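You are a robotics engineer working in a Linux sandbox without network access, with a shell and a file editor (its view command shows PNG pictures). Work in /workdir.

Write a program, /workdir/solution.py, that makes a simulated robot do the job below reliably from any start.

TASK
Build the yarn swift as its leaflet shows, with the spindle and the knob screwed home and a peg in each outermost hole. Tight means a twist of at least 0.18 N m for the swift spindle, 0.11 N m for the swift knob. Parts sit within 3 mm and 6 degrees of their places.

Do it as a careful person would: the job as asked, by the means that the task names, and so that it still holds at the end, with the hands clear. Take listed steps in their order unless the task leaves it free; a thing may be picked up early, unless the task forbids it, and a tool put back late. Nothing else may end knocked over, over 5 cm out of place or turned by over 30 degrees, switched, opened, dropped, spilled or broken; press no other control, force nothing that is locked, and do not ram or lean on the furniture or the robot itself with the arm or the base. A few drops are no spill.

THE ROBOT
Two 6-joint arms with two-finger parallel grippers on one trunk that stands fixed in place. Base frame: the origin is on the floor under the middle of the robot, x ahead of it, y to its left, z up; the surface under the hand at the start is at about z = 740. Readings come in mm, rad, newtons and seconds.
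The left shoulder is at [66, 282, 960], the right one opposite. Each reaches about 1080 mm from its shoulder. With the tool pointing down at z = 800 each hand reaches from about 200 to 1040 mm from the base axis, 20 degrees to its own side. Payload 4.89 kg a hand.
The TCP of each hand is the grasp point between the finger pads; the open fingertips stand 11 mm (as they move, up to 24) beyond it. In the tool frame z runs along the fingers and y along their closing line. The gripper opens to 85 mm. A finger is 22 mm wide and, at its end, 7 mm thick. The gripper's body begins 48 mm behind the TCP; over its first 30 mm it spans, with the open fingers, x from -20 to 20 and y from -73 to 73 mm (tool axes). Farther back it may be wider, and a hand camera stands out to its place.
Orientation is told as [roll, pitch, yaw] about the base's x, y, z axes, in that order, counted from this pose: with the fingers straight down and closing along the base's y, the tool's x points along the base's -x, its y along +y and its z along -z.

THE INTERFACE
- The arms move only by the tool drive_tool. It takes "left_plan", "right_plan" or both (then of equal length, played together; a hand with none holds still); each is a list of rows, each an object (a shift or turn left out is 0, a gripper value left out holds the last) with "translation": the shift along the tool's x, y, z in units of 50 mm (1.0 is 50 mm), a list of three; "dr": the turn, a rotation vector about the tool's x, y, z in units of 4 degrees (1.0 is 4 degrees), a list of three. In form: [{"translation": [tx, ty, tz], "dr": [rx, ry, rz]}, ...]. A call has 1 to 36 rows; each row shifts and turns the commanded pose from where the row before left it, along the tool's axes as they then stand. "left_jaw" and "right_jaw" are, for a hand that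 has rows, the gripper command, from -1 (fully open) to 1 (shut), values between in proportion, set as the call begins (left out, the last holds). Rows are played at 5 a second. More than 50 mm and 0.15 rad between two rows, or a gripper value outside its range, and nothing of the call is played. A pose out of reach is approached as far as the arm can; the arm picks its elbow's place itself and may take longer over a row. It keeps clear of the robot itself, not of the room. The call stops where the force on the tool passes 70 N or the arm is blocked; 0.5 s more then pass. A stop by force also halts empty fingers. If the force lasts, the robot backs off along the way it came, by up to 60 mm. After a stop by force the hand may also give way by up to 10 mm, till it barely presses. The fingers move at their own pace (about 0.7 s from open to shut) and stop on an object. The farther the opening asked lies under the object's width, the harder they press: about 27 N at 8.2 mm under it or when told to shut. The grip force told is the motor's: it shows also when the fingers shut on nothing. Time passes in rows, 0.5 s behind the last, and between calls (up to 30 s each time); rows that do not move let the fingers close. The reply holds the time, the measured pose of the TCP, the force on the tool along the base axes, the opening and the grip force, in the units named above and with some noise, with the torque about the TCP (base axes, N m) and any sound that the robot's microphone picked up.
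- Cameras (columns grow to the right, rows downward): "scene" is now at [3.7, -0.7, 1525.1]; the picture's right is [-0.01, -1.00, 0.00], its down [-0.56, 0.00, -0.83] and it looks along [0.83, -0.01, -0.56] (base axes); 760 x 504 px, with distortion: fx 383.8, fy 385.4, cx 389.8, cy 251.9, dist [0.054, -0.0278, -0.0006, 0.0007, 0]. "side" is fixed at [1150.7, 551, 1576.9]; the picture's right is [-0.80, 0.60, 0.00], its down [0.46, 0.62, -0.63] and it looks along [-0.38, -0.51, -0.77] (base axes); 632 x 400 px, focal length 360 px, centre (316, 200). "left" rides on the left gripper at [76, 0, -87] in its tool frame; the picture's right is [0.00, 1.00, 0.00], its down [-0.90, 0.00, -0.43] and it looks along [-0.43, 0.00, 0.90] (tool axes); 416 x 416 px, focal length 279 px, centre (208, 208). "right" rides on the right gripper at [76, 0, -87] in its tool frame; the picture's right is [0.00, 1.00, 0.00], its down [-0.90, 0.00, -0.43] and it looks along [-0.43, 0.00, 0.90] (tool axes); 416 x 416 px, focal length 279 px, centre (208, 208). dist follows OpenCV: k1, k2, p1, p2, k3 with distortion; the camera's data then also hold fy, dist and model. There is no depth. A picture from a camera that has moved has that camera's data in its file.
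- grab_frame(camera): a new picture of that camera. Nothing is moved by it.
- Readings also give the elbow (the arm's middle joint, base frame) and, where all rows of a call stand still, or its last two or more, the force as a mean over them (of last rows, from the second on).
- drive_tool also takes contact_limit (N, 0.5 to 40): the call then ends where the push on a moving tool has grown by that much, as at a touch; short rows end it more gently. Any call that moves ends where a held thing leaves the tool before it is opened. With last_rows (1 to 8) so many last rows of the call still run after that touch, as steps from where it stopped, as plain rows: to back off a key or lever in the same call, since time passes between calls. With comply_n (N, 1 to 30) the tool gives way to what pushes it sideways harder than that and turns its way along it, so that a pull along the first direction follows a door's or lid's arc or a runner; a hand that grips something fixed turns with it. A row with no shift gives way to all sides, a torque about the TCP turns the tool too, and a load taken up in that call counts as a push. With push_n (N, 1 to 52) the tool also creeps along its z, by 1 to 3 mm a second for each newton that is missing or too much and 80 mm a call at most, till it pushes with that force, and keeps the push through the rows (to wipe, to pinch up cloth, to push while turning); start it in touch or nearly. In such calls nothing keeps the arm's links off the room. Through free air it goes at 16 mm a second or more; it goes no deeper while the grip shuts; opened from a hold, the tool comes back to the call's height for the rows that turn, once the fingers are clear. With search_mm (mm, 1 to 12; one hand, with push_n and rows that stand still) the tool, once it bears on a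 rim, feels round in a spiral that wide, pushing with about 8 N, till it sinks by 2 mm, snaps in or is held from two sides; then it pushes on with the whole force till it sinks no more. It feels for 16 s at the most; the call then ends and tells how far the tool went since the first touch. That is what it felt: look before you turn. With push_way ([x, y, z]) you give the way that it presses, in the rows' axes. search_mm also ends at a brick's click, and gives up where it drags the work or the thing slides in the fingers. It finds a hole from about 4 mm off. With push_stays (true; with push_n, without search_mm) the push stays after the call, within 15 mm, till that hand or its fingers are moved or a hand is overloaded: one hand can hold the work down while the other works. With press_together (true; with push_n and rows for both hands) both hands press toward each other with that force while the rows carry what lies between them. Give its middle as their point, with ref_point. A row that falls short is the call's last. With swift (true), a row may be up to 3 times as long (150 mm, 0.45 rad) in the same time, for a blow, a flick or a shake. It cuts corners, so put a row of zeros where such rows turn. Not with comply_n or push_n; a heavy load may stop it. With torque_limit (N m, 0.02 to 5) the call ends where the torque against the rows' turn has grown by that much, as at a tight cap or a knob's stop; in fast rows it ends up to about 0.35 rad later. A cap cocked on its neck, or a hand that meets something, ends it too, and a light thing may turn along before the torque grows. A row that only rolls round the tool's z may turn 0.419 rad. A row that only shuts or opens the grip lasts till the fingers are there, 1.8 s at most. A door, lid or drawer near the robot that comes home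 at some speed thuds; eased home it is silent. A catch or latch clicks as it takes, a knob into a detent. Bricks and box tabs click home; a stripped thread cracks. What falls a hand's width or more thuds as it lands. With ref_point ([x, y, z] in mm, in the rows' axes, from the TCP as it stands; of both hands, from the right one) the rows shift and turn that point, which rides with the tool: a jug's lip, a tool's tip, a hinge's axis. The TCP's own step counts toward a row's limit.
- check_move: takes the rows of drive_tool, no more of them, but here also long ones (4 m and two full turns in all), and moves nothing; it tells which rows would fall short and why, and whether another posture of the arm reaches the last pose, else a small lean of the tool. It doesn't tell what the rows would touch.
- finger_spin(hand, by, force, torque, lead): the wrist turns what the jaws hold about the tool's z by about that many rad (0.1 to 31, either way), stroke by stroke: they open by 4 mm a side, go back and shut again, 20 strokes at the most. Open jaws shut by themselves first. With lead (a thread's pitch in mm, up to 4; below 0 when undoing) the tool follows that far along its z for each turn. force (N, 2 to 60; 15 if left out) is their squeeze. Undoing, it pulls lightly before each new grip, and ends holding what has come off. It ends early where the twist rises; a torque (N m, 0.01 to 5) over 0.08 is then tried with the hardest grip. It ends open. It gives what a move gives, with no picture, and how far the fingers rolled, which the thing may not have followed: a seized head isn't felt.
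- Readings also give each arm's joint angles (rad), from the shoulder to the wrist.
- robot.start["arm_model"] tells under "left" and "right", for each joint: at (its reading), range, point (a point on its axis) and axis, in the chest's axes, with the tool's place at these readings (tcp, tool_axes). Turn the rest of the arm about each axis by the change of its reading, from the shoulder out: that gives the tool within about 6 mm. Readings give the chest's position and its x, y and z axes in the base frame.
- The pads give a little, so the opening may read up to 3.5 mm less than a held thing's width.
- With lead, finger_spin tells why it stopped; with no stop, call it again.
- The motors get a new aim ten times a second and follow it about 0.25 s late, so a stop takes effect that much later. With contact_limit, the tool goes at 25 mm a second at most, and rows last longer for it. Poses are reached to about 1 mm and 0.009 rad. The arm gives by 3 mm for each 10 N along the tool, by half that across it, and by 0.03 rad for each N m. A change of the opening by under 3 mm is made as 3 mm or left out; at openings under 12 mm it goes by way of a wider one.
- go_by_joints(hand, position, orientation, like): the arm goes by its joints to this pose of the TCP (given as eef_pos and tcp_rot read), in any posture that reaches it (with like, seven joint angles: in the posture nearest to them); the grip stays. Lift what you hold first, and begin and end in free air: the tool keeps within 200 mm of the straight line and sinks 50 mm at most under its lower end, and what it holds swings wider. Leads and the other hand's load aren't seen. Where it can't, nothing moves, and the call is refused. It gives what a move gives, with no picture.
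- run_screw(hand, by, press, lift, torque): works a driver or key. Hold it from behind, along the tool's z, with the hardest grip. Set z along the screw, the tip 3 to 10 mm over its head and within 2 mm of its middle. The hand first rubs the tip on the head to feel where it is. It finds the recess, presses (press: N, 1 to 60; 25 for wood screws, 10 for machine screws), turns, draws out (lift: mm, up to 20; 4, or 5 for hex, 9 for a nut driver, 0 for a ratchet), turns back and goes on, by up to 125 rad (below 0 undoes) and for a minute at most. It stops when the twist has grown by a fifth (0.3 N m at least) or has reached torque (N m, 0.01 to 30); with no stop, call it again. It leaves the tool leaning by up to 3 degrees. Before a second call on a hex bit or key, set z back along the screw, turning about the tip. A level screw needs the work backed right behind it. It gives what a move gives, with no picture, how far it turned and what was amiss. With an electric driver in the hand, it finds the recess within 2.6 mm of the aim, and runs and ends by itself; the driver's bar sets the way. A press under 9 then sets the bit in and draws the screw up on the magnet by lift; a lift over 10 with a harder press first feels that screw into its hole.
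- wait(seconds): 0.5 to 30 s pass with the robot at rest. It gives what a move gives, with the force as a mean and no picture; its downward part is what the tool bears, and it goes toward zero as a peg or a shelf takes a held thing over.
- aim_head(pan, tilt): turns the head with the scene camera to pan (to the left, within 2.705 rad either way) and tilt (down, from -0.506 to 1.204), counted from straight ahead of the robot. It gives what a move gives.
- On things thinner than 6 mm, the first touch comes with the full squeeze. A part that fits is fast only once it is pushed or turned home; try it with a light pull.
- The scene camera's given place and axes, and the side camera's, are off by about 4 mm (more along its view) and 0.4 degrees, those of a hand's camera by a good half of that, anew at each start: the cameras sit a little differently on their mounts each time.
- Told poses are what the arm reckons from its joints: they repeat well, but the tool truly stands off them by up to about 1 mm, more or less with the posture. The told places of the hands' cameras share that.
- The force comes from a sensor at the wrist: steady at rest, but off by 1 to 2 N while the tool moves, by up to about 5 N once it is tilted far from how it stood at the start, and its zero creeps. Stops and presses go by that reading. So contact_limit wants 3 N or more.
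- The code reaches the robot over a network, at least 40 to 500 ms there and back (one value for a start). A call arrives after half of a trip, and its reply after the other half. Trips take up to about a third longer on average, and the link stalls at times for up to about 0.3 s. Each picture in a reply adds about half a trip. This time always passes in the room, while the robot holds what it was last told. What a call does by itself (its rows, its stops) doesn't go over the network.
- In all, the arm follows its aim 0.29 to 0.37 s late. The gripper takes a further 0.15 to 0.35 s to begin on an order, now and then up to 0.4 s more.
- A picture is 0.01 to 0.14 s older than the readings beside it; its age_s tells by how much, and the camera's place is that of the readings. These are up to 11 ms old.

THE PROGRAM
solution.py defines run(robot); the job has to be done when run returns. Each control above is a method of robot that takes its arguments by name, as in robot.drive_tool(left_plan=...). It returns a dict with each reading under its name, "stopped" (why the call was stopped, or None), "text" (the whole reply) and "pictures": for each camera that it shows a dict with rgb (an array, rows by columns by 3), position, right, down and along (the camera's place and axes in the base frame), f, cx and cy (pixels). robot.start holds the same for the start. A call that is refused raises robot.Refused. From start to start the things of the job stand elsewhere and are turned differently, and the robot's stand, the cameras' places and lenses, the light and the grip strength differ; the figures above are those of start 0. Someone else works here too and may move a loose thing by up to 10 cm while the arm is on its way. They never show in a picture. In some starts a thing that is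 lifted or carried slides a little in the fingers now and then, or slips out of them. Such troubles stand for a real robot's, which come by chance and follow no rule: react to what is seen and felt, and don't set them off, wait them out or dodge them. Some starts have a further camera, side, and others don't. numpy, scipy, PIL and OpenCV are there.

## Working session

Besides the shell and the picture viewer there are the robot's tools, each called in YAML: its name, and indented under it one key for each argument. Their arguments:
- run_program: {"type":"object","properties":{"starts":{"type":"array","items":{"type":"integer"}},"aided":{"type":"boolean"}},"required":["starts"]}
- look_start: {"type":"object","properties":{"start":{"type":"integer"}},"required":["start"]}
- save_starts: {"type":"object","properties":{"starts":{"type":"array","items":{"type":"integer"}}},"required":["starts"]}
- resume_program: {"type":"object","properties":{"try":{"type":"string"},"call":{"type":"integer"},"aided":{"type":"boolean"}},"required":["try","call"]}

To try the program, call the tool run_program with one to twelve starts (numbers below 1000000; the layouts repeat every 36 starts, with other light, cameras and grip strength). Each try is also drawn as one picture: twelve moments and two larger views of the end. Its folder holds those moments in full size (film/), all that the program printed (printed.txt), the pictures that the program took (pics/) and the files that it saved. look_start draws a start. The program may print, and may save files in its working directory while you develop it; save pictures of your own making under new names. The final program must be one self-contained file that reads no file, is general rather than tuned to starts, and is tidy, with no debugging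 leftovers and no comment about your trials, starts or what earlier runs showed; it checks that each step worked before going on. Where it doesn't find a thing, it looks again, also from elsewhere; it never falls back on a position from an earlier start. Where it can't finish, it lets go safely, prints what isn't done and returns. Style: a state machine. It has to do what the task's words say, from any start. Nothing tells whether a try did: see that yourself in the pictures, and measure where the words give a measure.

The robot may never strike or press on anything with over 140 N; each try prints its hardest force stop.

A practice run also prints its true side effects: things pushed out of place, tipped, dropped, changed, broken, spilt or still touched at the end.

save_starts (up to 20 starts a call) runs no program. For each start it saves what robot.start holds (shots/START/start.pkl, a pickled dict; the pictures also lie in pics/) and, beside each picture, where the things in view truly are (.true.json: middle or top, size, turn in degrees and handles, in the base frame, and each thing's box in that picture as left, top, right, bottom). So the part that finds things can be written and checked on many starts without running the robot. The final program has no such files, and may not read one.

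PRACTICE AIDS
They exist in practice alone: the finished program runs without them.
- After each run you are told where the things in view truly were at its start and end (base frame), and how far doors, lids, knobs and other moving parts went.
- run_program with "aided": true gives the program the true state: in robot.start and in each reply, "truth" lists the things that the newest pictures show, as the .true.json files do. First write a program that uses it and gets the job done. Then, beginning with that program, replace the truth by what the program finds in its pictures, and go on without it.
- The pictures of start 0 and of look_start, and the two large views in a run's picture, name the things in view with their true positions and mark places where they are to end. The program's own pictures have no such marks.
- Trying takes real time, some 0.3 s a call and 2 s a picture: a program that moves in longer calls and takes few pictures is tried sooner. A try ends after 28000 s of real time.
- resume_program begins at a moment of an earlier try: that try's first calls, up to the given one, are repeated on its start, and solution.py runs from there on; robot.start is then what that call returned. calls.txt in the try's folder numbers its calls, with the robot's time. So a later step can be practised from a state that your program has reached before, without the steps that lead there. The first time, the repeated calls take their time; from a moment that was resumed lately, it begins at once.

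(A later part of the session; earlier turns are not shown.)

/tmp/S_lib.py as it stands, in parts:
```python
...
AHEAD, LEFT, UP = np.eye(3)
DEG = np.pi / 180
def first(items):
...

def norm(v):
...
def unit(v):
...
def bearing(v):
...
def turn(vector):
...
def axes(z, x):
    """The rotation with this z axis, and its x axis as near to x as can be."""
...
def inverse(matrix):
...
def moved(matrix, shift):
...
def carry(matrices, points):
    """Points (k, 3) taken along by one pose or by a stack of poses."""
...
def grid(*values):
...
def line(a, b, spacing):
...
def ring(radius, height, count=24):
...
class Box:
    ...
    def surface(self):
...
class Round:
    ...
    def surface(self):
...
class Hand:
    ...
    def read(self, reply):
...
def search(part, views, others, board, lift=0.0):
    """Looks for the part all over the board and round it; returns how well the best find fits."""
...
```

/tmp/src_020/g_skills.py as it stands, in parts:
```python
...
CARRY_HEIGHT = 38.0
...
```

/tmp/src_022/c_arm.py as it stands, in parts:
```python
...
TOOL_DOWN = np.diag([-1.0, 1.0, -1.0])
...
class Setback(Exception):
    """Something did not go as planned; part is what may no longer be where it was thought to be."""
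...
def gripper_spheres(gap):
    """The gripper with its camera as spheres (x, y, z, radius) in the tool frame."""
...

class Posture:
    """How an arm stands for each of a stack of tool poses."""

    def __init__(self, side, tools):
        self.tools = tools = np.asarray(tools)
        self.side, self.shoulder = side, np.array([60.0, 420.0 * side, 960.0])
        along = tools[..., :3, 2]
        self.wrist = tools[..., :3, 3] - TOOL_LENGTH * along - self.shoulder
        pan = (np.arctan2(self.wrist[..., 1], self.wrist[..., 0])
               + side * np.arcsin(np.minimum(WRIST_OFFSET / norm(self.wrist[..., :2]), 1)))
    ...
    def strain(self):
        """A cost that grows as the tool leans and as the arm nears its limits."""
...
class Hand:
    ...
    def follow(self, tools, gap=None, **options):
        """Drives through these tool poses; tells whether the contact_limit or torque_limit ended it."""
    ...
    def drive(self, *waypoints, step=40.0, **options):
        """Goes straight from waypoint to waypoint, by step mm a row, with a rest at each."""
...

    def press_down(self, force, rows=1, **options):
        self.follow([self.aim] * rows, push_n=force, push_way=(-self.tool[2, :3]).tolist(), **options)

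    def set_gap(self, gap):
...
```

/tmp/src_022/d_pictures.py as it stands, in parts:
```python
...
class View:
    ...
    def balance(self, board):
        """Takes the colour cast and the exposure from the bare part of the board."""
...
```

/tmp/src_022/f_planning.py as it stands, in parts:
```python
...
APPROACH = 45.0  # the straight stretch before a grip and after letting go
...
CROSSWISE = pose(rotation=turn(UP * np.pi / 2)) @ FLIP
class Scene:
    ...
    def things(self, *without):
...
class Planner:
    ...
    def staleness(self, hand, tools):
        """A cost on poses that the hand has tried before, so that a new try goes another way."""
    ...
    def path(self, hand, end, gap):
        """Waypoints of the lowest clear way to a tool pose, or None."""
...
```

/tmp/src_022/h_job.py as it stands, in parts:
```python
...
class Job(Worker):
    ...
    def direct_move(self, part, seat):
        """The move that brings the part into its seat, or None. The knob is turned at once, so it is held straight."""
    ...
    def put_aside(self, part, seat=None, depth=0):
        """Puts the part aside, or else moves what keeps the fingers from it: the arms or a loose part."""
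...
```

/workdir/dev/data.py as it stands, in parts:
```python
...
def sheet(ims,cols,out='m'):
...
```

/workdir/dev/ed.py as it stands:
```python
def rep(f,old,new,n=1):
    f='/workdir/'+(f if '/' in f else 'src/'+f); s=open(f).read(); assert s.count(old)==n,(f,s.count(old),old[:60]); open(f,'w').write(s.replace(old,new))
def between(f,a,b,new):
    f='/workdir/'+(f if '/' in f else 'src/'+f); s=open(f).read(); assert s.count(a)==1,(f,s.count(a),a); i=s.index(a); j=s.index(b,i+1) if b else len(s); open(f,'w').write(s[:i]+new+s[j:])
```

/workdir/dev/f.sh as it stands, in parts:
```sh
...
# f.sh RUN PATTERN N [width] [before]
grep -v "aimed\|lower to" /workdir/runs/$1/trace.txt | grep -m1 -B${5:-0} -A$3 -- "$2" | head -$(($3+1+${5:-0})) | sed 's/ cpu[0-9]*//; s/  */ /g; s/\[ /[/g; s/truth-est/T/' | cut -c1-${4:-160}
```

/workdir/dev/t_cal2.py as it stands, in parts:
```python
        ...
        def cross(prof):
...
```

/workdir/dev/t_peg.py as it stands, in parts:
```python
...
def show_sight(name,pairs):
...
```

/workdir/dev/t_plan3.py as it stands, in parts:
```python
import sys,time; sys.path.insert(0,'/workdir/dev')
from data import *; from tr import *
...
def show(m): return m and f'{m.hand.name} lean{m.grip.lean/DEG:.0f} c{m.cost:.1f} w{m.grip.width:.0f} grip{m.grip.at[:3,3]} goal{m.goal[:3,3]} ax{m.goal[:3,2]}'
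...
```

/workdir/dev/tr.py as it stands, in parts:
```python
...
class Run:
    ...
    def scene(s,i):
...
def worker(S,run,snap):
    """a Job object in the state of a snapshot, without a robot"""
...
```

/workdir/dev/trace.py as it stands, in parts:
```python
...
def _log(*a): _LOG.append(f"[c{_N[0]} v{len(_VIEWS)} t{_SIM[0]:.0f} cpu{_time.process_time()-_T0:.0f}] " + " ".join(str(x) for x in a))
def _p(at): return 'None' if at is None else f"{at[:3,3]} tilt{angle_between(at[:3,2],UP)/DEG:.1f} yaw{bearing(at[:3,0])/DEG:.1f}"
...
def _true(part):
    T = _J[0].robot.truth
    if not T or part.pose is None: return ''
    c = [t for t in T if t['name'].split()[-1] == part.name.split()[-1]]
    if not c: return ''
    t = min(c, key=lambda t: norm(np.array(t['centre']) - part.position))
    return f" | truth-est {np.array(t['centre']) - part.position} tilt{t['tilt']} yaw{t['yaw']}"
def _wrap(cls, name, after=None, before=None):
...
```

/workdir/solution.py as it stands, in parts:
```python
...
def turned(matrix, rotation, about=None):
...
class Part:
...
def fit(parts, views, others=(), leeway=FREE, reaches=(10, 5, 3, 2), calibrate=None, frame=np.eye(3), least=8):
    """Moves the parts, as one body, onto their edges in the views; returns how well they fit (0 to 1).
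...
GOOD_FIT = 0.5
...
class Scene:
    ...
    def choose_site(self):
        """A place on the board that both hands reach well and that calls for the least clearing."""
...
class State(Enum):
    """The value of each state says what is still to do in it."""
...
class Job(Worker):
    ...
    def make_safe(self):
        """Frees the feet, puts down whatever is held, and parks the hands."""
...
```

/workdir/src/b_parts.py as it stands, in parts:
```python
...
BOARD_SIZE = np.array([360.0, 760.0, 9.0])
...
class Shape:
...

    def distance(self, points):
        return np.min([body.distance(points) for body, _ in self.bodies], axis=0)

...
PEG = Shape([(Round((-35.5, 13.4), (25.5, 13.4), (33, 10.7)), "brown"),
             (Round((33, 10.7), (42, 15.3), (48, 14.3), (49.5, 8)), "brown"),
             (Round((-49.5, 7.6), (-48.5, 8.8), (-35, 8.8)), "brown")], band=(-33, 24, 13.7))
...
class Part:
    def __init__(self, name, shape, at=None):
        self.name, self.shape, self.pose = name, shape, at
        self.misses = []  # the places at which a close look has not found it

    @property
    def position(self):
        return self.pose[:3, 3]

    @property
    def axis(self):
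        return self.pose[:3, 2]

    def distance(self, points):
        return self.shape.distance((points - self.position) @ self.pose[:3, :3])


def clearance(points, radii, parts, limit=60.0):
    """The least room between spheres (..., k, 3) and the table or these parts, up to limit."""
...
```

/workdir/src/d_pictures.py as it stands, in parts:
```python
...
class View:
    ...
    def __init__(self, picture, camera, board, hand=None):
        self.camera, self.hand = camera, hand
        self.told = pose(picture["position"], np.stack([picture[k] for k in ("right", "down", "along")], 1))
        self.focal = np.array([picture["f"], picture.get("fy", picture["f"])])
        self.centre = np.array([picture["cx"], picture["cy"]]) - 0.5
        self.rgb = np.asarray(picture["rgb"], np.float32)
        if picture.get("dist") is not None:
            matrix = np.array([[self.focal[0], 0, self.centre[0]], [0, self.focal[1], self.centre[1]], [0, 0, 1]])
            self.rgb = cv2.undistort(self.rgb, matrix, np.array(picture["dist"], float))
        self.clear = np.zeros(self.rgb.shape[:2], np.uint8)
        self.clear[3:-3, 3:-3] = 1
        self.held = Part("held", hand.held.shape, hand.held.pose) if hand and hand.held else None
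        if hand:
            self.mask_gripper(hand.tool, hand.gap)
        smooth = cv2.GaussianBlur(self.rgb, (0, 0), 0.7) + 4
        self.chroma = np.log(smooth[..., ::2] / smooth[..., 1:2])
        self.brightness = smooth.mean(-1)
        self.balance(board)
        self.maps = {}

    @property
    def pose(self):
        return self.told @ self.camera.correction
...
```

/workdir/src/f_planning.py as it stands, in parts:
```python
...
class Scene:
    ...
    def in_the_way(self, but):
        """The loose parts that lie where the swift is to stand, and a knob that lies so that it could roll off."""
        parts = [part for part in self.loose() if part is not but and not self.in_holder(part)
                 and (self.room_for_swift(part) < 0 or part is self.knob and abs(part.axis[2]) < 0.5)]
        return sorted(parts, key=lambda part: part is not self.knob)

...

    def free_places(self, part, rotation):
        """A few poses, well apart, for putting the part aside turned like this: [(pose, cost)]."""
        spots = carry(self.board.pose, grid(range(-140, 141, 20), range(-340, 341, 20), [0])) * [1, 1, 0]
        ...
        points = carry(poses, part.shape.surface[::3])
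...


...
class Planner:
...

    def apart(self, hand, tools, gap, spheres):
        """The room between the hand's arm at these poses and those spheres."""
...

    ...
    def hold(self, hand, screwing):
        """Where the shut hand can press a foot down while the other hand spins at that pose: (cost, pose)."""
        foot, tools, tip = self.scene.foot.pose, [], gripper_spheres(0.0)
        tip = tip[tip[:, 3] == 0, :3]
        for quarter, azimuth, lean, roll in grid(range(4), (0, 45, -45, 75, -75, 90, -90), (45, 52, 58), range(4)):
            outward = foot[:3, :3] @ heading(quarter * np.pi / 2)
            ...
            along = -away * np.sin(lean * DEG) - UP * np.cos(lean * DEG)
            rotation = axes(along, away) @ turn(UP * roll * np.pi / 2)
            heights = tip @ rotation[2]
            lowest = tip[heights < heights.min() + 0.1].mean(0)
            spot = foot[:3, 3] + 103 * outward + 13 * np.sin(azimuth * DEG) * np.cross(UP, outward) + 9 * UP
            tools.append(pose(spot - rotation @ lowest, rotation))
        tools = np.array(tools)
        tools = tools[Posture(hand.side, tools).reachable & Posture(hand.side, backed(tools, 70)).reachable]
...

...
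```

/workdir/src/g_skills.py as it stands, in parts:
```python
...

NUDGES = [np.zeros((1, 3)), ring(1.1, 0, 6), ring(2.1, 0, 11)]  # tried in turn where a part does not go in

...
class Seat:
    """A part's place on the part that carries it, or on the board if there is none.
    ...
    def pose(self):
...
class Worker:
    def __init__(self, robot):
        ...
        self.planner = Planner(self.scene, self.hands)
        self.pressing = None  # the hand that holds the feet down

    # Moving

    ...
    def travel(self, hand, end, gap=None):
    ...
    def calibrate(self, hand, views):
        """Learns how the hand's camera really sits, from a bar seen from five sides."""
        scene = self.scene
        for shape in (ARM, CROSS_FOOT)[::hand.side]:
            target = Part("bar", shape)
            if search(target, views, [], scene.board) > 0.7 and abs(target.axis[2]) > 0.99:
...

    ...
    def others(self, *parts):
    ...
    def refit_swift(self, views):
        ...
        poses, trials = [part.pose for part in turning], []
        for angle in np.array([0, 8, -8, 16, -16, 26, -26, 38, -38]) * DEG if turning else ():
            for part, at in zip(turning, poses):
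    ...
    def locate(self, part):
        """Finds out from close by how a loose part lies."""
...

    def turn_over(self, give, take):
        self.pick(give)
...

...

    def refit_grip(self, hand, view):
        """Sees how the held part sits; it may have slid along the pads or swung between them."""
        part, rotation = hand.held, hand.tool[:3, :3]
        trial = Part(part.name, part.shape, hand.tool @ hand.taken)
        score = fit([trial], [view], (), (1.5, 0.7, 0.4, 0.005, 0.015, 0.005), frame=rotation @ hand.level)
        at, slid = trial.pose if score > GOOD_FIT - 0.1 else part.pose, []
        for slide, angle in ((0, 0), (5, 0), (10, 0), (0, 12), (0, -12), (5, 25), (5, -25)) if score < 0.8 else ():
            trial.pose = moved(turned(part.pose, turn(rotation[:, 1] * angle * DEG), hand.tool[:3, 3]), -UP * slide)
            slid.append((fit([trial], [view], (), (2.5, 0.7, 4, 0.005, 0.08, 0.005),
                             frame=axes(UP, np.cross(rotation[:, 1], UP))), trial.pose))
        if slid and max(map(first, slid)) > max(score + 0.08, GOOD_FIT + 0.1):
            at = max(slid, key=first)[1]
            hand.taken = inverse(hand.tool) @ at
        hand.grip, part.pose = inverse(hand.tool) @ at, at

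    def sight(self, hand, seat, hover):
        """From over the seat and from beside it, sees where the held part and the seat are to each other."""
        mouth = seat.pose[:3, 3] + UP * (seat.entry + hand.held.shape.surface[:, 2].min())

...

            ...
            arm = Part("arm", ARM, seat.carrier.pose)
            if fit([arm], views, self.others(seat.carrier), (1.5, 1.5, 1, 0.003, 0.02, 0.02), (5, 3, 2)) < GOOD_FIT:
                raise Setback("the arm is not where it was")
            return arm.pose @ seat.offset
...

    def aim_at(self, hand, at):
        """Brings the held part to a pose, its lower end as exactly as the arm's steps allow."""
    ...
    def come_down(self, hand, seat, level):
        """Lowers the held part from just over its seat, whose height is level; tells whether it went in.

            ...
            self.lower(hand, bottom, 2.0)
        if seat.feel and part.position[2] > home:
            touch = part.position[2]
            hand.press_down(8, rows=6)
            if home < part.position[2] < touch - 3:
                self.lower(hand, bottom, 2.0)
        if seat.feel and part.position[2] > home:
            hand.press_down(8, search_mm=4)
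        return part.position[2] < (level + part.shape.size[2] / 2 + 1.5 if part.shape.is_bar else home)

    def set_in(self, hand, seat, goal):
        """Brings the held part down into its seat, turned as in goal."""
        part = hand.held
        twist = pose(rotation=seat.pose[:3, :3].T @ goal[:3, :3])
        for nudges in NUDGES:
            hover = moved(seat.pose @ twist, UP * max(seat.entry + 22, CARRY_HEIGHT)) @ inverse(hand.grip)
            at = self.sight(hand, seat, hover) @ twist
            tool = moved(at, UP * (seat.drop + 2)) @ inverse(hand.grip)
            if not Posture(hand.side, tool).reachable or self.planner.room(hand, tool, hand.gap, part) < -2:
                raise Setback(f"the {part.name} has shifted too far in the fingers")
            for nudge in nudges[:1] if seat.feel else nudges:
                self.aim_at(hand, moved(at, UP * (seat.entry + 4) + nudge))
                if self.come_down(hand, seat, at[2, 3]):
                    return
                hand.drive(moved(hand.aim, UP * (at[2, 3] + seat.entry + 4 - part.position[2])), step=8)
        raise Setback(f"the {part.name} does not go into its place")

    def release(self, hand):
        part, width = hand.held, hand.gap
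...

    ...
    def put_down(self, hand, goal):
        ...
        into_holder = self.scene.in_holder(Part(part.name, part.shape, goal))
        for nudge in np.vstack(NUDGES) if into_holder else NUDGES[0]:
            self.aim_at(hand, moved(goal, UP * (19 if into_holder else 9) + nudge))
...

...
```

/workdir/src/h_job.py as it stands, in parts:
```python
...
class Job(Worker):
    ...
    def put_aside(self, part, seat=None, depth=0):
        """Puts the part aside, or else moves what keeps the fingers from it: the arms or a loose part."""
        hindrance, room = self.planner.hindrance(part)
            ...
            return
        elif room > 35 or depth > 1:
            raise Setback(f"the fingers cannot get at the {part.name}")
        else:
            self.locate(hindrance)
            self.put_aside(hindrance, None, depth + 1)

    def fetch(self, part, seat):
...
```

```bash
cd /workdir && cat > /tmp/e3.py <<'E'
import sys; sys.path.insert(0,'/workdir/dev')
from ed import *
rep('d_pictures.py','''        self.balance(board)
        self.maps = {}
''','''        self.balance(board)
        overexposed = (smooth[..., 0] > 252) & (self.chroma[..., 1] < -0.12)  # wood whose red is cut off
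        self.chroma[overexposed, 0] = np.maximum(self.chroma[overexposed, 0], 0.3)
        self.maps = {}
''')
rep('c_arm.py','''class Posture:
''','''def touching(spot, rotation):
    """The tool pose, turned like this, whose shut fingers have their lowest point at the spot."""
    spheres = gripper_spheres(0.0)
    points = spheres[spheres[:, 3] == 0, :3] @ rotation.T
    return pose(spot - points[points[:, 2] < points[:, 2].min() + 0.1].mean(0), rotation)


class Posture:
''')
rep('f_planning.py','''        foot, tools, tip = self.scene.foot.pose, [], gripper_spheres(0.0)
        tip = tip[tip[:, 3] == 0, :3]
''','''        foot, tools = self.scene.foot.pose, []
''')
rep('f_planning.py','''            rotation = axes(along, away) @ turn(UP * roll * np.pi / 2)
            heights = tip @ rotation[2]
            lowest = tip[heights < heights.min() + 0.1].mean(0)
''','')
rep('f_planning.py','''            tools.append(pose(spot - rotation @ lowest, rotation))
''','''            tools.append(touching(spot, axes(along, away) @ turn(UP * roll * np.pi / 2)))
''')
rep('f_planning.py','''    def free_places(self, part, rotation):''','''    def ways_out(self, part):
        """The level shifts that bring the part into the open, best first."""
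        shifts = np.vstack([[0, 0, 0], *(ring(length, 0, 16) for length in (35, 70, 105))])
        shifts = shifts @ turn(UP * bearing(part.pose[:3, 0 if part.shape.is_bar else 2])).T
        points = carry(part.pose, part.shape.surface[::2]) + 4 * UP
        ways = points + np.linspace(0, 1, 9)[:, None, None] * shifts[:, None, None]
        room = clearance(ways, 0.0, self.things(part), 3.0)
        spots = part.position + shifts
        around = np.min([other.distance(ways[:, -1] + UP * rise).min(-1) - rise / 2
                         for other in self.things(part, self.board) for rise in (0, 50)], 0)
        reach = np.min([norm(spots[:, :2] - [60, 420 * side]) for side in (1, -1)], 0)
        edge = (BOARD_SIZE[:2] / 2 - np.abs(carry(inverse(self.board.pose), spots)[:, :2])).min(-1)
        costs = np.exp(-around / 25) + np.maximum(reach - 820, 0) / 60 + 0.5 * np.exp(-edge / 25) + norm(shifts) / 600
        costs[(room.min(-1) < room[0, 0] - 0.5) | (edge < min(edge[0] - 3, 20))] = np.inf
        return [shifts[i] for i in np.argsort(costs) if costs[i] < costs[0]]

    def free_places(self, part, rotation):''')
rep('f_planning.py','''    def apart(self, hand, tools, gap, spheres):''','''    def shove(self, part):
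        """How shut fingers can slide the part into the open: (hand, their first pose, their shift), or None.

        They bear on top of a flat part, and push one that would roll from behind.
        """
        points, middle = carry(part.pose, part.shape.surface), carry(part.pose, part.shape.middle[None])[0]
        for shift in self.scene.ways_out(part):
            way, options = unit(shift), []
            for hand in self.hands:
                outward = unit((middle - [60, 420 * hand.side, 0]) * [1, 1, 0])
                rotations = [turn(np.cross(outward, UP) * lean * DEG) @ turn(UP * (bearing(way) + azimuth * DEG))
                             @ TOOL_DOWN for lean, azimuth in grid((0, 15, 30, 42), range(0, 360, 45))]
                if part.rolls:
                    spot = np.append(middle[:2], points[:, 2].min() + 2) + way * (((points - middle) @ way).min() - 18)
                else:
                    spot = np.append(middle[:2], points[norm((points - middle)[:, :2]) < 32, 2].max())
                tools, whole = np.array([touching(spot, rotation) for rotation in rotations]), shift + 11 * way * part.rolls
                ways = np.stack([moved(tools, UP * rise) for rise in (12, 25, APPROACH)]
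                                + [moved(tools, share * whole) for share in np.linspace(0, 1, 6)], 1)
                room = self.room(hand, ways, 0.0, part, self.scene.board).min(-1)
                room = np.minimum(room, clearance(*hand.spheres(ways[:, :4], 0.0), [part, self.scene.board]).min(-1) + 0.5)
                costs = Posture(hand.side, ways).strain().max(-1) + np.exp(-room / 5) + self.staleness(hand, tools)
                costs += 2 * np.abs(np.sin(2 * np.arctan2(tools[:, :3, 1] @ way, tools[:, :3, 0] @ way))) * part.rolls
                options += [(cost, hand, tool, whole) for cost, tool in zip(costs[room > 0.4], tools[room > 0.4])]
            best = min(options, key=first, default=(np.inf,))
            if np.isfinite(best[0]):
                return best[1:]
        return None

    def apart(self, hand, tools, gap, spheres):''')
rep('b_parts.py','''    def distance(self, points):
        return self.shape.distance((points - self.position)''','''    @property
    def rolls(self):
        return not self.shape.is_bar and abs(self.axis[2]) < 0.6

    def distance(self, points):
        return self.shape.distance((points - self.position)''')
rep('f_planning.py','part is self.knob and abs(part.axis[2]) < 0.5','part is self.knob and part.rolls')
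rep('g_skills.py','''    def turn_over(self, give, take):''','''    def shove(self, part):
        """Slides a part that cannot be gripped where it lies into the open; tells whether there was a way."""
        plan = self.planner.shove(part)
        if plan:
            hand, tool, shift = plan
            self.planner.tried.append((hand, tool))
            self.travel(hand, moved(tool, UP * APPROACH), 0.0)
            hand.drive(moved(tool, 20 * UP))
            hand.drive(moved(tool, -UP * (0 if part.rolls else 14)), step=2, contact_limit=4)
            way = [moved(hand.aim, step) for step in line(0 * shift, shift, 3)]
            hand.follow(way, **({"contact_limit": 10} if part.rolls else hand.pressure(5)))
            hand.drive(moved(hand.aim, UP * APPROACH), step=10)
            part.pose = moved(part.pose, shift)
        return bool(plan)

    def turn_over(self, give, take):''')
rep('c_arm.py','''    def press_down(self, force, rows=1, **options):
        self.follow([self.aim] * rows, push_n=force, push_way=(-self.tool[2, :3]).tolist(), **options)
''','''    def pressure(self, force):
        """The options that make a move press straight down."""
        return {"push_n": force, "push_way": (-self.tool[2, :3]).tolist()}

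    def press_down(self, force, rows=1, **options):
        self.follow([self.aim] * rows, **self.pressure(force), **options)
''')
rep('h_job.py','''        """Puts the part aside, or else moves what keeps the fingers from it: the arms or a loose part."""''',
'''        """Puts the part aside; or moves what keeps the fingers from it; or slides it to where they have room."""''')
rep('h_job.py','''        elif room > 35 or depth > 1:
            raise Setback(f"the fingers cannot get at the {part.name}")
        else:
            self.locate(hindrance)
            self.put_aside(hindrance, None, depth + 1)
''','''        elif room < 30 and depth < 2:
            self.locate(hindrance)
            self.put_aside(hindrance, None, depth + 1)
        elif not self.shove(part):
            raise Setback(f"the fingers cannot get at the {part.name}")
''')
rep('g_skills.py','''        if seat.feel and part.position[2] > home:
            hand.press_down(8, search_mm=4)
''','''        if seat.feel and part.position[2] > home:
            hand.press_down(8, search_mm=4)
        if part.shape is PEG and part.position[2] > home:  # the arm gives way sideways, but not along itself
            along = seat.carrier.pose[:3, 0]
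            hand.follow([moved(hand.aim, along * shift) for shift in (0, 1, 2, 2, 1, 0, -1, -2, -2, -1, 0, 0)],
                        **hand.pressure(5))
            if part.position[2] < level - 4:
                hand.drive(moved(hand.aim, UP * (level - 3 - part.position[2])), step=3)
''')
E
python /tmp/e3.py; cd dev; cat > t_s2b.py <<'E'
from t_plan3 import *
r=Run(S,'022_start2'); j=worker(S,r,r.snaps[-1]); sc=j.scene
t=time.time(); print(sc.ways_out(sc.cross_foot)[:4],time.time()-t)
p=j.planner.shove(sc.cross_foot); print(p[0].name,p[1],p[2],time.time()-t)
sc.cross_foot.pose=moved(sc.cross_foot.pose,p[2]); print(show(j.direct_move(sc.cross_foot,Seat(sc.foot,CROSSWISE,18,3))))
import t_peg
t_peg.show_sight('022_start21',[(86,87),(104,105),(118,119)])
E
python t_s2b.py; cd ..; dev/f.sh 022_start23 "arm is not where" 1 200 14; dev/f.sh 022_start21 "arm is not where" 1 200 5
```

```text
[array([-72.3,  76.1,   0. ]), array([-96. ,  42.6,   0. ]), array([-48.2,  50.7,   0. ]), array([-64. ,  28.4,   0. ])] 0.027751684188842773
right [[  -0.7   -0.7    0.   891.4]
 [  -0.7    0.7    0.  -202.6]
 [   0.     0.    -1.   791.6]
 [   0.     0.     0.     1. ]] [-72.3  76.1   0. ] 0.15134239196777344
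left lean0 c2.4 w40 grip[-35.    0.   18.5] goal[838.3 161.2 761.3] ax[ 0. -0. -1.]
022_start21 86 87 score 0.96 [813.4  -2.7 813. ] [814.   -3.5 812.9] [119, 152] [([737.0, 131.0, 813.0], -151.0), ([737.0, 131.0, 813.0], -60.0)]
022_start21 104 105 score 0.93 [816.4  -1.6 813. ] [816.9  -2.1 812.9] [153, 157] [([737.0, 130.0, 813.0], -149.0), ([737.0, 130.0, 813.0], -59.0)]
022_start21 118 119 score 0.62 [604.3  51.3 813. ] [603.9  50.7 813.1] [144, 61] [([737.0, 131.0, 813.0], -149.0), ([737.0, 131.0, 813.0], -59.0)]
[c334 v100 t1093] grip change [0.1 -0.1 -0. ] [0.1 -0.2 -0. ] score 0.71 | T [0.3 0.1 0.2] tilt0 yaw-76.0
[c334 v100 t1093] swift 0.81 [770.5 33.7 758. ] tilt0.0 yaw46.4 | T [0.5 0.3 -0. ] tilt0 yaw46.0 armyaw46.4
[c338 v100 t1102] came down True -4.5
[c344 v102 t1113] swift 0.82 [770.5 33.9 758. ] tilt0.0 yaw46.4 | T [0.5 0.1 0. ] tilt0 yaw46.0 armyaw46.7
[c344 v102 t1113] height_in_seat peg -0.2 | T [0.3 1.3 -0.5] tilt0 yaw-75.0
[c344 v102 t1113] == PEGS
[c348 v104 t1121] located peg [786.2 -272.5 806.5] tilt0.0 yaw98.7 | T [-0.2 0.5 -0.5] tilt0 yaw-91.0
[c348 v104 t1121] pick peg right lean-30 cost1.8 open30 grip [6. 0. 21.2] goal [876.8 146.7 856.5] tilt0.0 yaw121.7
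[c354 v105 t1134] picked gap 13.6
[c358 v107 t1142] grip change [1.6 -0. -0.6] [0.1 -0. -0. ] score 0.81 | T [0.9 1.1 -1.1] tilt0 yaw-67.0
[c358 v107 t1142] swift 0.00 [770.5 33.9 758. ] tilt0.0 yaw46.4 | T [0.5 0.1 0. ] tilt0 yaw46.0 armyaw46.7
[c361 v107 t1150] came down False 5.2
[c366 v109 t1155] grip change [-0.3 -0.4 0.1] [-0. 0. 0.] score 0.83 | T [1. 0.7 -0.8] tilt0 yaw-67.0
[c366 v109 t1155] swift 0.00 [770.5 33.9 758. ] tilt0.0 yaw46.4 | T [0.5 0.1 0. ] tilt0 yaw46.0 armyaw46.7
[c366 v109 t1155] SETBACK the arm is not where it was
[c369 v110 t1164] grip change [0.6 0.1 1.9] [-0.1 -1.9 0. ] score 0.88 | T [1.2 0.4 0.8] tilt0 yaw-105.0
[c478 v117 t1168] located peg [835.1 -164.6 806.5] tilt0.0 yaw-48.3 | T [-0.1 -0.4 -0.5] tilt0 yaw-90.0
[c478 v117 t1168] pick peg right lean0 cost0.0 open30 grip [0. 0. 12.8] goal [604. 49.5 856.5] tilt0.0 yaw-28.9
[c484 v118 t1180] picked gap 13.5
[c488 v120 t1185] grip change [-0.3 0. -0.1] [-0.1 0.1 -0. ] score 0.61 | T [0.3 0.4 -0.3] tilt0 yaw-71.0
[c488 v120 t1185] swift 0.42 [737.1 131.3 758. ] tilt0.0 yaw-150.3 | T [-0.1 -0.3 -0. ] tilt0 yaw-150.0 armyaw-148.9
[c488 v120 t1185] SETBACK the arm is not where it was
[c491 v121 t1192] grip change [0.2 0. 0. ] [0.1 0.2 -0. ] score 0.66 | T [-0.1 0.2 -0.5] tilt0 yaw-90.0
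```

```bash
cd /workdir/dev && cat > t_peg2.py <<'E'
from t_peg import *
rows=show_sight('022_start23',[(105,106),(107,108)])+show_sight('022_start21',[(118,119)])
sheet([cv2.resize(i,(560,560),interpolation=cv2.INTER_AREA) for i in rows],3)
E
python t_peg2.py
```

```text
022_start23 105 106 score 0.91 [876.8 146.7 813. ] [877.6 147.2 812.2] [80, 81] [([770.0, 35.0, 813.0], -134.0), ([771.0, 35.0, 813.0], -44.0)]
022_start23 107 108 score 0.03 [876.8 146.7 813. ] [876.1 147.8 813.5] [80, 80] [([771.0, 35.0, 813.0], -137.0), ([771.0, 35.0, 813.0], -47.0)]
022_start21 118 119 score 0.62 [604.3  51.3 813. ] [603.9  50.7 813.1] [144, 61] [([737.0, 131.0, 813.0], -149.0), ([737.0, 131.0, 813.0], -59.0)]
```

View /workdir/view/m.png

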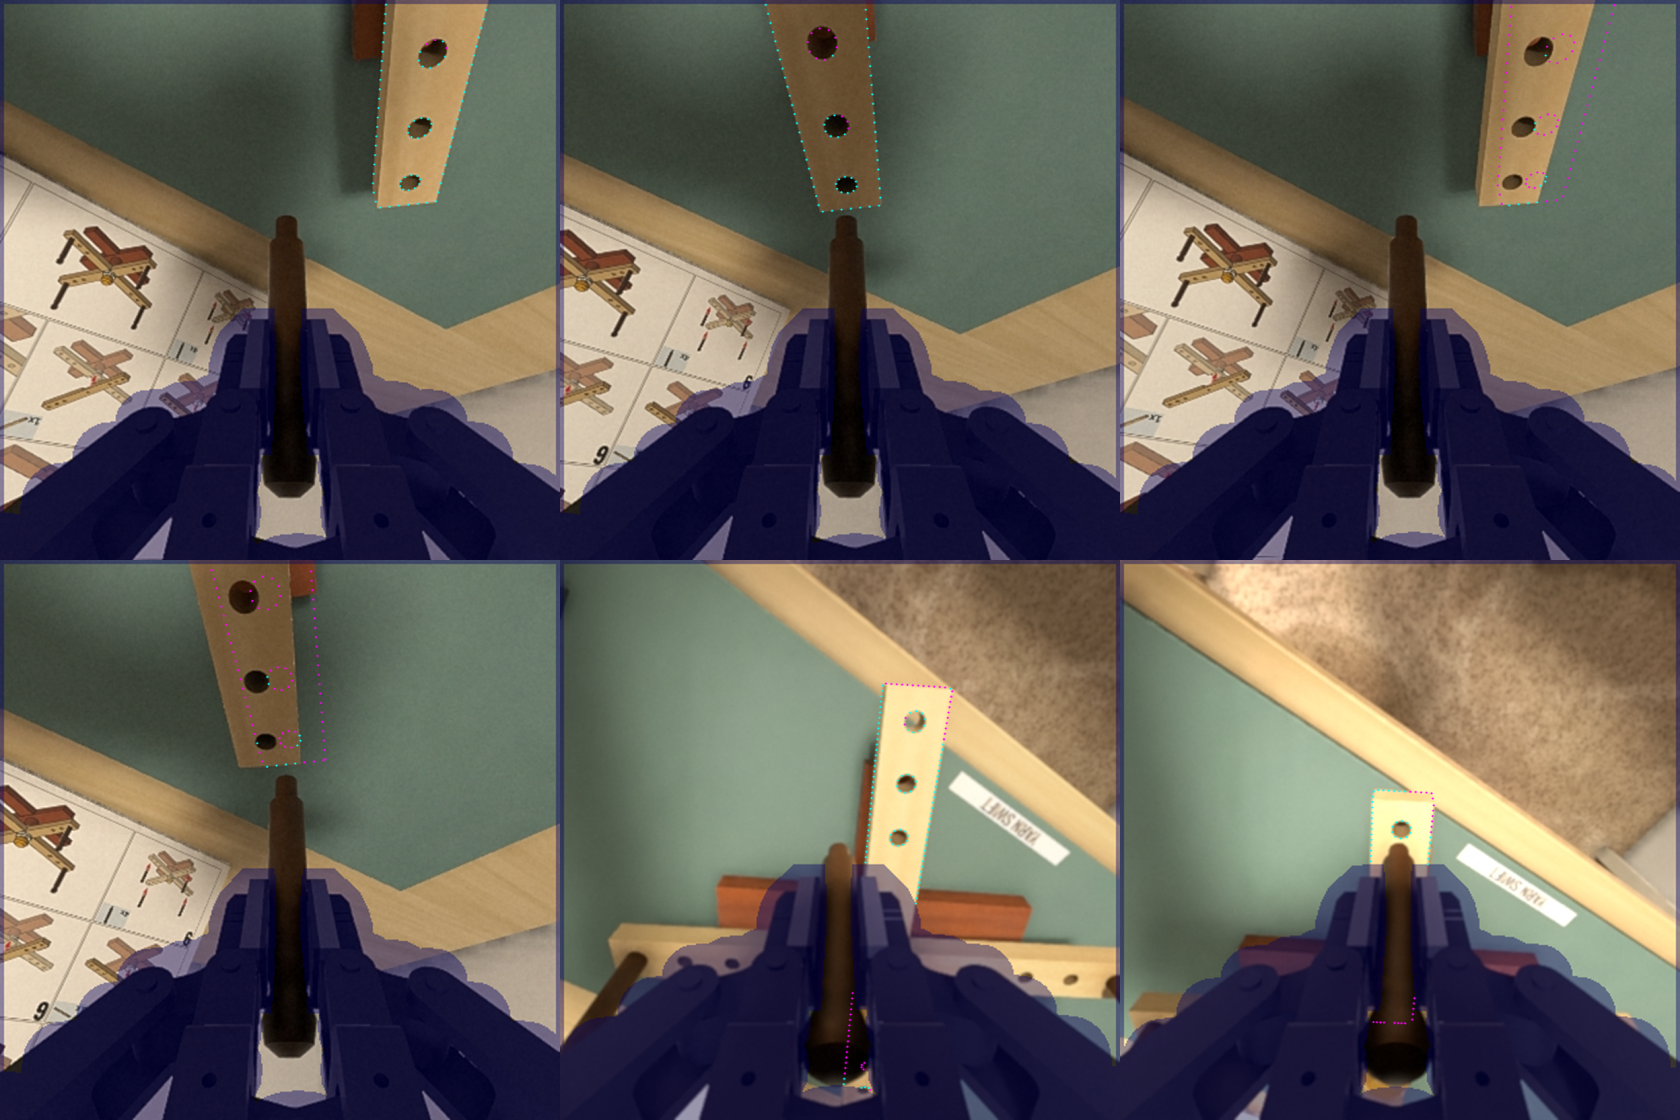

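```bash
cd /workdir && cat > /tmp/pg.py <<'E'
import glob,re
for f in sorted(glob.glob('/workdir/runs/02[12]*/trace.txt')):
    L=open(f).read().split('\n'); 
    for i,l in enumerate(L):
        if ' pick peg' in l and '856.' in l:
            lean=re.search(r'lean(-?\d+)',l)[1]; g=None; res=None
            for m in L[i+1:i+14]:
                if 'grip change' in m and g is None: g=re.search(r'grip change (\[.*?\]) (\[.*?\])',m).groups()
                if 'lower to 85' in m: res='ok' if 'False' in m else 'BLOCK'+m[-6:]; break
                if 'SETBACK' in m: break
            if res and (res!='ok' or abs(float(g[0][1:-1].split()[0]))>0.6): print(f.split('/')[-2],lean,*g,res)
            elif res: print('ok',lean)
E
python /tmp/pg.py | sort | uniq -c | sed 's/  */ /g'
```

```text
 1 021_start13 -8 [ 0.3 -0.6 2.7] [ 0. -1. -0.] BLOCK 860.0
 1 021_start16 -15 [ 1. -1.3 -0.1] [ 0. -0.7 0. ] ok
 1 021_start16 -30 [ 0.8 -0.9 -0. ] [ 0.1 -0.1 -0.1] ok
 1 021_start16 0 [ 1.2 -0.2 0. ] [-0. 0. 0.] BLOCK 861.6
 1 021_start29 -8 [ 1.7 -0.2 -0.1] [ 0.1 0. -0. ] BLOCK 864.5
 1 021_start3 -30 [-0.7 0.9 -0.5] [ 0.1 0.2 -0. ] ok
 1 021_start3 0 [ 1.5 0.1 -1.6] [ 0.3 -0.6 0. ] ok
 1 021_start3 0 [-0.6 -0. -0.1] [ 0.1 0.6 -0. ] BLOCK 861.3
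 1 021_start5 -30 [ 0.7 -1.3 0.2] [ 0. -1.5 -0. ] BLOCK 861.1
 1 022_start1 -15 [-0.3 -0. -0.1] [-0.1 0.5 0. ] BLOCK 860.8
 1 022_start1 0 [ 0.9 -0.3 0.1] [-0.2 -0.4 0. ] ok
 1 022_start1 0 [ 0.9 -0.4 0. ] [-0.1 0.2 0. ] BLOCK 860.4
 1 022_start10 0 [ 1.4 -0.8 -1.7] [-0.2 -0.2 -0. ] ok
 1 022_start12 -15 [ 0.8 -0.1 -0.2] [ 0.1 0.2 -0. ] ok
 1 022_start12 -8 [ 1.4 0.9 -0. ] [ 0.2 -0.2 -0. ] ok
 1 022_start12 45 [ 1.2 -0.2 -0.8] [-0. -0.8 -0. ] ok
 1 022_start16 -15 [ 1.1 -1.1 -0. ] [-0. -0.6 -0. ] BLOCK 859.2
 1 022_start16 -30 [ 0.9 -0.2 -0.5] [ 0. 0.2 -0. ] ok
 1 022_start16 -30 [ 1.5 -0.4 -0.7] [-0.1 -0.3 0.1] ok
 1 022_start16 -8 [ 1.9 -0.5 -1.6] [-0. -1.5 0. ] BLOCK 863.1
 1 022_start17 0 [ 2.8 0.2 -1.9] [-0.1 -1.7 0.1] BLOCK 863.6
 1 022_start19 -8 [ 1.1 -1.1 0.1] [ 0. -0.6 0. ] ok
 1 022_start21 -8 [ 0.8 -1.1 0.1] [ 0. -0.6 -0. ] ok
 1 022_start21 -8 [-0.5 -0.1 0. ] [ 0.1 0.2 -0. ] BLOCK 860.9
 1 022_start21 0 [ 0.3 0.3 -0. ] [0.1 0.4 0. ] BLOCK 860.3
 1 022_start23 -30 [ 1.6 -0. -0.6] [ 0.1 -0. -0. ] BLOCK 861.0
 1 022_start27 -30 [ 2.3 0.6 -0.7] [-0. 0.2 0. ] ok
 1 022_start27 0 [-0.3 -0.5 -0.1] [-0.1 0.1 -0. ] BLOCK 862.1
 7 ok -30
 2 ok -45
 8 ok -8
 18 ok 0
```

```bash
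cd /workdir && cat > /tmp/e4.py <<'E'
import sys; sys.path.insert(0,'/workdir/dev')
from ed import *
rep('g_skills.py','''NUDGES = [np.zeros((1, 3)), ring(1.1, 0, 6), ring(2.1, 0, 11)]  # tried in turn where a part does not go in''',
'''NUDGES = np.vstack([np.zeros((2, 3)), ring(1.2, 0, 5), ring(2.2, 0, 7)])  # tried in turn where a part does not go in
ARM_SWINGS = np.array([0] + [way * angle for angle in (3, 6, 9, 13, 18, 24, 31, 38) for way in (1, -1)]) * DEG''')
rep('g_skills.py','''        for angle in np.array([0, 8, -8, 16, -16, 26, -26, 38, -38]) * DEG if turning else ():''','''        for angle in ARM_SWINGS if turning else ():''')
between('g_skills.py','    def refit_grip(','    def sight(','''    def refit_grip(self, hand, view):
        """Sees how the held part sits; it may have slid along the pads or swung between them."""
        part, rotation = hand.held, hand.tool[:3, :3]
        trial = Part(part.name, part.shape, hand.tool @ hand.taken)
        leeway = (1.5 if part.shape.is_bar else 0.5, 0.6, 0.4, 0.005, 0.015 if part.shape.is_bar else 0.008, 0.005)
        score = fit([trial], [view], (), leeway, frame=rotation @ hand.level)
        at, slid = trial.pose if score > GOOD_FIT - 0.1 else part.pose, []
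        for slide, angle in ((0, 0), (5, 0), (10, 0), (0, 12), (0, -12), (5, 25), (5, -25)) if score < 0.8 else ():
            trial.pose = moved(turned(part.pose, turn(rotation[:, 1] * angle * DEG), hand.tool[:3, 3]), -UP * slide)
            slid.append((fit([trial], [view], (), (2.5, 0.7, 4, 0.005, 0.08, 0.005),
                             frame=axes(UP, np.cross(rotation[:, 1], UP))), trial.pose))
        better, other = max(slid, key=first, default=(0.0, at))
        change = norm(carry(other, part.shape.surface) - carry(at, part.shape.surface)).max()
        if better > max(score + (0.08 if change > 4 else 0.2), GOOD_FIT + 0.1):
            at, hand.taken = other, inverse(hand.tool) @ other
        hand.grip, part.pose = inverse(hand.tool) @ at, at

''')
rep('g_skills.py','''            if fit([arm], views, self.others(seat.carrier), (1.5, 1.5, 1, 0.003, 0.02, 0.02), (5, 3, 2)) < GOOD_FIT:
''','''            if fit([arm], views, self.others(seat.carrier), (1.5, 1.5, 1, 0.003, 0.02, 0.02)) < GOOD_FIT - 0.15:
''')
between('g_skills.py','    def set_in(','    def release(','''    def set_in(self, hand, seat, goal):
        """Brings the held part down into its seat, turned as in goal. A try that fails may shift the seat."""
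        part = hand.held
        twist = pose(rotation=seat.pose[:3, :3].T @ goal[:3, :3])
        for nudge in NUDGES[:3] if seat.feel else NUDGES:
            hover = moved(seat.pose @ twist, UP * max(seat.entry + 22, CARRY_HEIGHT)) @ inverse(hand.grip)
            at = self.sight(hand, seat, hover) @ twist
            tool = moved(at, UP * (seat.drop + 2)) @ inverse(hand.grip)
            if not Posture(hand.side, tool).reachable or self.planner.room(hand, tool, hand.gap, part) < -2:
                raise Setback(f"the {part.name} has shifted too far in the fingers")
            self.aim_at(hand, moved(at, UP * (seat.entry + 4) + nudge))
            if self.come_down(hand, seat, at[2, 3]):
                return
            hand.drive(moved(hand.aim, UP * (at[2, 3] + seat.entry + 8 - part.position[2])), step=8)
        raise Setback(f"the {part.name} does not go into its place")

''')
rep('g_skills.py','''        for nudge in np.vstack(NUDGES) if into_holder else NUDGES[0]:''','''        for nudge in NUDGES:''')
rep('g_skills.py','''        scene = self.scene
        for variant in (0, 1, -1):
            views = views or''','''        scene = self.scene
        for variant in itertools.islice(self.variants, 3):
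            views = views or''')
rep('g_skills.py','''        self.pressing = None  # the hand that holds the feet down
''','''        self.pressing = None  # the hand that holds the feet down
        self.variants = itertools.cycle((0, 1, -1))  # each survey looks from elsewhere than the last
''')
E
python /tmp/e4.py
cat > dev/x_shove.py <<'E'
# ---- experiment: shoves
def _do(s):
    sc = s.scene; s.scene.choose_site()
    def shove(part, shift):
        s.locate(part); p0 = part.position.copy()
        sc.ways_out = lambda p: [np.array(shift, float)]
        plan = s.planner.shove(part); _log('PLAN', part.name, plan and (plan[0].name, _p(plan[1]), plan[2]))
        s.shove(part); s.locate(part); _log('SHOVED', part.name, shift, 'went', part.position - p0)
    for part, shift in ((sc.cross_foot, (-20, 35, 0)), (max(sc.washers, key=lambda w: w.position[0]), (-30, 0, 0)), (sc.spindle, None), (sc.knob, (20, 0, 0)), (max(sc.arms, key=lambda w: w.axis[2]), (-10, 10, 0))):
        try:
            if shift is None:
                a = np.cross(part.axis, UP); shove(part, a * np.sign(a[1]) * 30); shove(part, part.axis * 25)
            else: shove(part, shift)
        except Setback as e: _log('ERR', e); s.make_safe()
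    peg = sc.pegs[0]; s.locate(peg); s.put_aside(peg); s.locate(peg)
    a = np.cross(peg.axis, UP); shove(peg, a * np.sign(a[1]) * 35); shove(peg, peg.axis * 25)
    return State.DONE
Job.do_choose_site = _do
E
python dev/build.py dev/trace.py dev/x_shove.py; python -c "import ast;ast.parse(open('solution.py').read())"
```

```text
(no output)
```

run_program:
  starts: [4]
  aided: true

```text
start 4: the program ran to its end; ended at 411 s after 185 calls; force stops 0; side effects: none; picture: runs/023_start4/film.png
truly, at the start (base frame, mm): swift foot middle [811.0, 170.0, 758.0], turned -109.0 degrees; cross foot middle [798.0, -191.0, 758.0], turned 1.0 degrees; nylon washer middle [682.0, 55.0, 753.0], turned -48.0 degrees; nylon washer middle [949.0, 188.0, 753.0], turned 172.0 degrees; swift arm middle [790.0, 319.0, 757.0], turned 1.0 degrees; swift arm middle [789.0, 394.0, 757.0], turned 1.0 degrees; yarn peg middle [749.0, -272.0, 806.0], turned -89.0 degrees; yarn peg middle [799.0, -271.0, 806.0], turned -89.0 degrees; yarn peg middle [849.0, -270.0, 806.0], turned -89.0 degrees; yarn peg middle [899.0, -270.0, 806.0], turned -89.0 degrees; swift spindle middle [635.0, -234.0, 764.0], turned -7.0 degrees; swift knob middle [655.0, 145.0, 760.0], turned -10.0 degrees; peg holder middle [799.0, -271.0, 760.0], turned -89.0 degrees; yarn swift project board middle [794.0, 64.0, 744.0], turned -89.0 degrees
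truly, at the end (base frame, mm): swift foot middle [811.0, 170.0, 758.0], turned -109.0 degrees; cross foot middle [798.0, -190.0, 758.0], turned 1.0 degrees; nylon washer middle [682.0, 55.0, 753.0], turned -48.0 degrees; nylon washer middle [925.0, 187.0, 753.0], turned 173.0 degrees; swift arm middle [786.0, 320.0, 757.0], turned 1.0 degrees; swift arm middle [789.0, 394.0, 757.0], turned 1.0 degrees; yarn peg middle [748.0, -271.0, 806.0], turned -103.0 degrees; yarn peg middle [798.0, -270.0, 806.0], turned -103.0 degrees; yarn peg middle [848.0, -270.0, 806.0], turned -104.0 degrees; yarn peg middle [898.0, -269.0, 806.0], turned -97.0 degrees; swift spindle middle [670.0, -213.0, 763.0], turned 59.0 degrees; swift knob middle [657.0, 145.0, 760.0], turned -11.0 degrees; peg holder middle [798.0, -270.0, 760.0], turned -89.0 degrees; yarn swift project board middle [794.0, 64.0, 744.0], turned -89.0 degrees
The yarn swift is built.
```

```bash
cd /workdir; grep -A60 "== CHOOSE" runs/023_start4/trace.txt | grep -v "aimed\|lower to" | sed 's/ cpu[0-9]*//; s/  */ /g; s/\[ /[/g; s/truth-est/T/' | cut -c1-170; grep -n "push_n" runs/023_start4/calls.txt | cut -c1-200 | head; sed -n 44,56p runs/023_start4/calls.txt | cut -c1-200
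```

```text
44 82.1 s drive_tool
45 82.2 s grab_frame
46 87.5 s drive_tool
47 88.8 s drive_tool
48 92.2 s drive_tool
49 96.1 s drive_tool
50 98.2 s drive_tool
51 100.1 s drive_tool
52 100.2 s grab_frame
53 105.3 s drive_tool
54 105.5 s grab_frame
55 108.9 s drive_tool
56 109.1 s grab_frame
```

```bash
cd /workdir && tail -n +4 runs/023_start4/trace.txt | grep -v "aimed\|lower to" | sed 's/ cpu[0-9]*//; s/  */ /g; s/\[ /[/g; s/truth-est/T/' | cut -c1-150
```

```text
[c41 v18 t61] survey swift foot [796. -192. 758.] t180; cross foot [811. 170. 758.] t0; arm [790. 318. 757.] t0; arm [789. 393. 757.] t180; peg [747. 
[c41 v18 t61] site [744.4 -8.3 758. ] tilt0.0 yaw90.7 []
[c45 v20 t82] located cross foot [796. -191.7 758. ] tilt180.0 yaw1.1 | T [2. 0.7 0. ] tilt180 yaw1.0
[c45 v20 t82] PLAN cross foot ('right', '[796. -191.7 791.6] tilt180.0 yaw-150.3', array([-20., 35., 0.]))
[c58 v24 t114] located cross foot [795.8 -190.7 758. ] tilt180.0 yaw1.1 | T [2.2 0.7 0. ] tilt180 yaw1.0
[c58 v24 t114] SHOVED cross foot (-20, 35, 0) went [-0.2 1. 0. ]
[c64 v26 t128] located washer [949.3 187.9 753. ] tilt0.0 yaw-57.0 | T [-0.3 0.1 0. ] tilt0 yaw172.0
[c64 v26 t128] PLAN washer ('left', '[955.5 192.4 783.8] tilt165.0 yaw-134.1', array([-30., 0., 0.]))
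[c73 v28 t150] located washer [926.2 187.4 753. ] tilt0.0 yaw119.7 | T [-1.2 -0.4 0. ] tilt0 yaw173.0
[c73 v28 t150] SHOVED washer (-30, 0, 0) went [-23.1 -0.5 -0. ]
[c81 v31 t172] located spindle [634.2 -225.9 763.7] tilt90.0 yaw82.2 | T [1.8 -0.1 0.3] tilt90 yaw82.0
[c81 v31 t172] PLAN spindle ('right', '[614.9 -256.1 775.9] tilt180.0 yaw171.3', array([6.2, 40.5, -0. ]))
[c92 v34 t201] located spindle [642.8 -198.2 763.6] tilt90.0 yaw59.0 | T [2.2 0.2 -0.6] tilt90 yaw59.0
[c92 v34 t201] SHOVED spindle [4.5 29.7 -0. ] went [8.6 27.7 -0.1]
[c98 v37 t213] located spindle [642.7 -198.2 763.7] tilt90.0 yaw59.0 | T [2.3 0.2 -0.7] tilt90 yaw59.0
[c98 v37 t213] PLAN spindle ('right', '[589.6 -166.2 775.7] tilt180.0 yaw149.0', array([30.8, -18.6, 0. ]))
[c109 v40 t240] located spindle [667.6 -213.2 763.6] tilt90.0 yaw59.0 | T [2.4 0.2 -0.6] tilt90 yaw59.0
[c109 v40 t240] SHOVED spindle [21.4 -12.9 0. ] went [24.8 -15. -0. ]
[c115 v43 t253] located knob [653.9 144.1 760. ] tilt0.0 yaw23.9 | T [1.1 0.9 0. ] tilt0 yaw-10.0
[c115 v43 t253] PLAN knob ('left', '[653.9 144.1 797.9] tilt180.0 yaw180.0', array([20., 0., 0.]))
[c128 v46 t286] located knob [656. 144.8 762.8] tilt81.0 yaw104.1 | T [1. 0.2 -2.8] tilt0 yaw-11.0
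[c128 v46 t286] SHOVED knob (20, 0, 0) went [2.1 0.7 2.8]
[c132 v48 t295] located arm [790.7 318.2 757. ] tilt0.0 yaw0.9 | T [-0.7 0.8 0. ] tilt0 yaw1.0
[c132 v48 t295] PLAN arm ('left', '[790.7 318.2 789.6] tilt180.0 yaw-90.0', array([-10., 10., 0.]))
[c141 v50 t319] located arm [786.8 319.9 757. ] tilt0.0 yaw0.9 | T [-0.8 0.1 0. ] tilt0 yaw1.0
[c141 v50 t319] SHOVED arm (-10, 10, 0) went [-3.9 1.7 0. ]
[c146 v52 t330] located peg [747.1 -272. 806.5] tilt0.0 yaw0.6 | T [1.9 -0. -0.5] tilt0 yaw-89.0
[c146 v52 t330] put aside peg
[c155 v54 t355] located peg [746.6 -270.7 806.5] tilt0.0 yaw-22.4 | T [1.4 -0.3 -0.5] tilt0 yaw-103.0
[c159 v56 t362] located peg [746.6 -270.5 806.5] tilt0.0 yaw-68.3 | T [1.4 -0.5 -0.5] tilt0 yaw-103.0
[c159 v56 t362] PLAN peg ('right', '[746.6 -270.5 880.6] tilt180.0 yaw147.5', array([-0., 0., -0.]))
[c168 v58 t379] located peg [746.6 -270.8 806.5] tilt0.0 yaw4.3 | T [1.4 -0.2 -0.5] tilt0 yaw-103.0
[c168 v58 t379] SHOVED peg [-0. 0. -0.] went [-0. -0.4 0. ]
[c172 v60 t385] located peg [746.5 -270.6 806.5] tilt0.0 yaw34.7 | T [1.5 -0.4 -0.5] tilt0 yaw-103.0
[c172 v60 t385] PLAN peg ('right', '[746.5 -270.6 880.6] tilt180.0 yaw-147.9', array([0., 0., 25.]))
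[c185 v64 t410] located peg [746.2 -270.7 806.5] tilt0.0 yaw29.4 | T [1.8 -0.3 -0.5] tilt0 yaw-103.0
[c185 v64 t410] SHOVED peg [0. 0. 25.] went [-0.3 -0.1 0. ]
[c185 v64 t410] end rss 221
```

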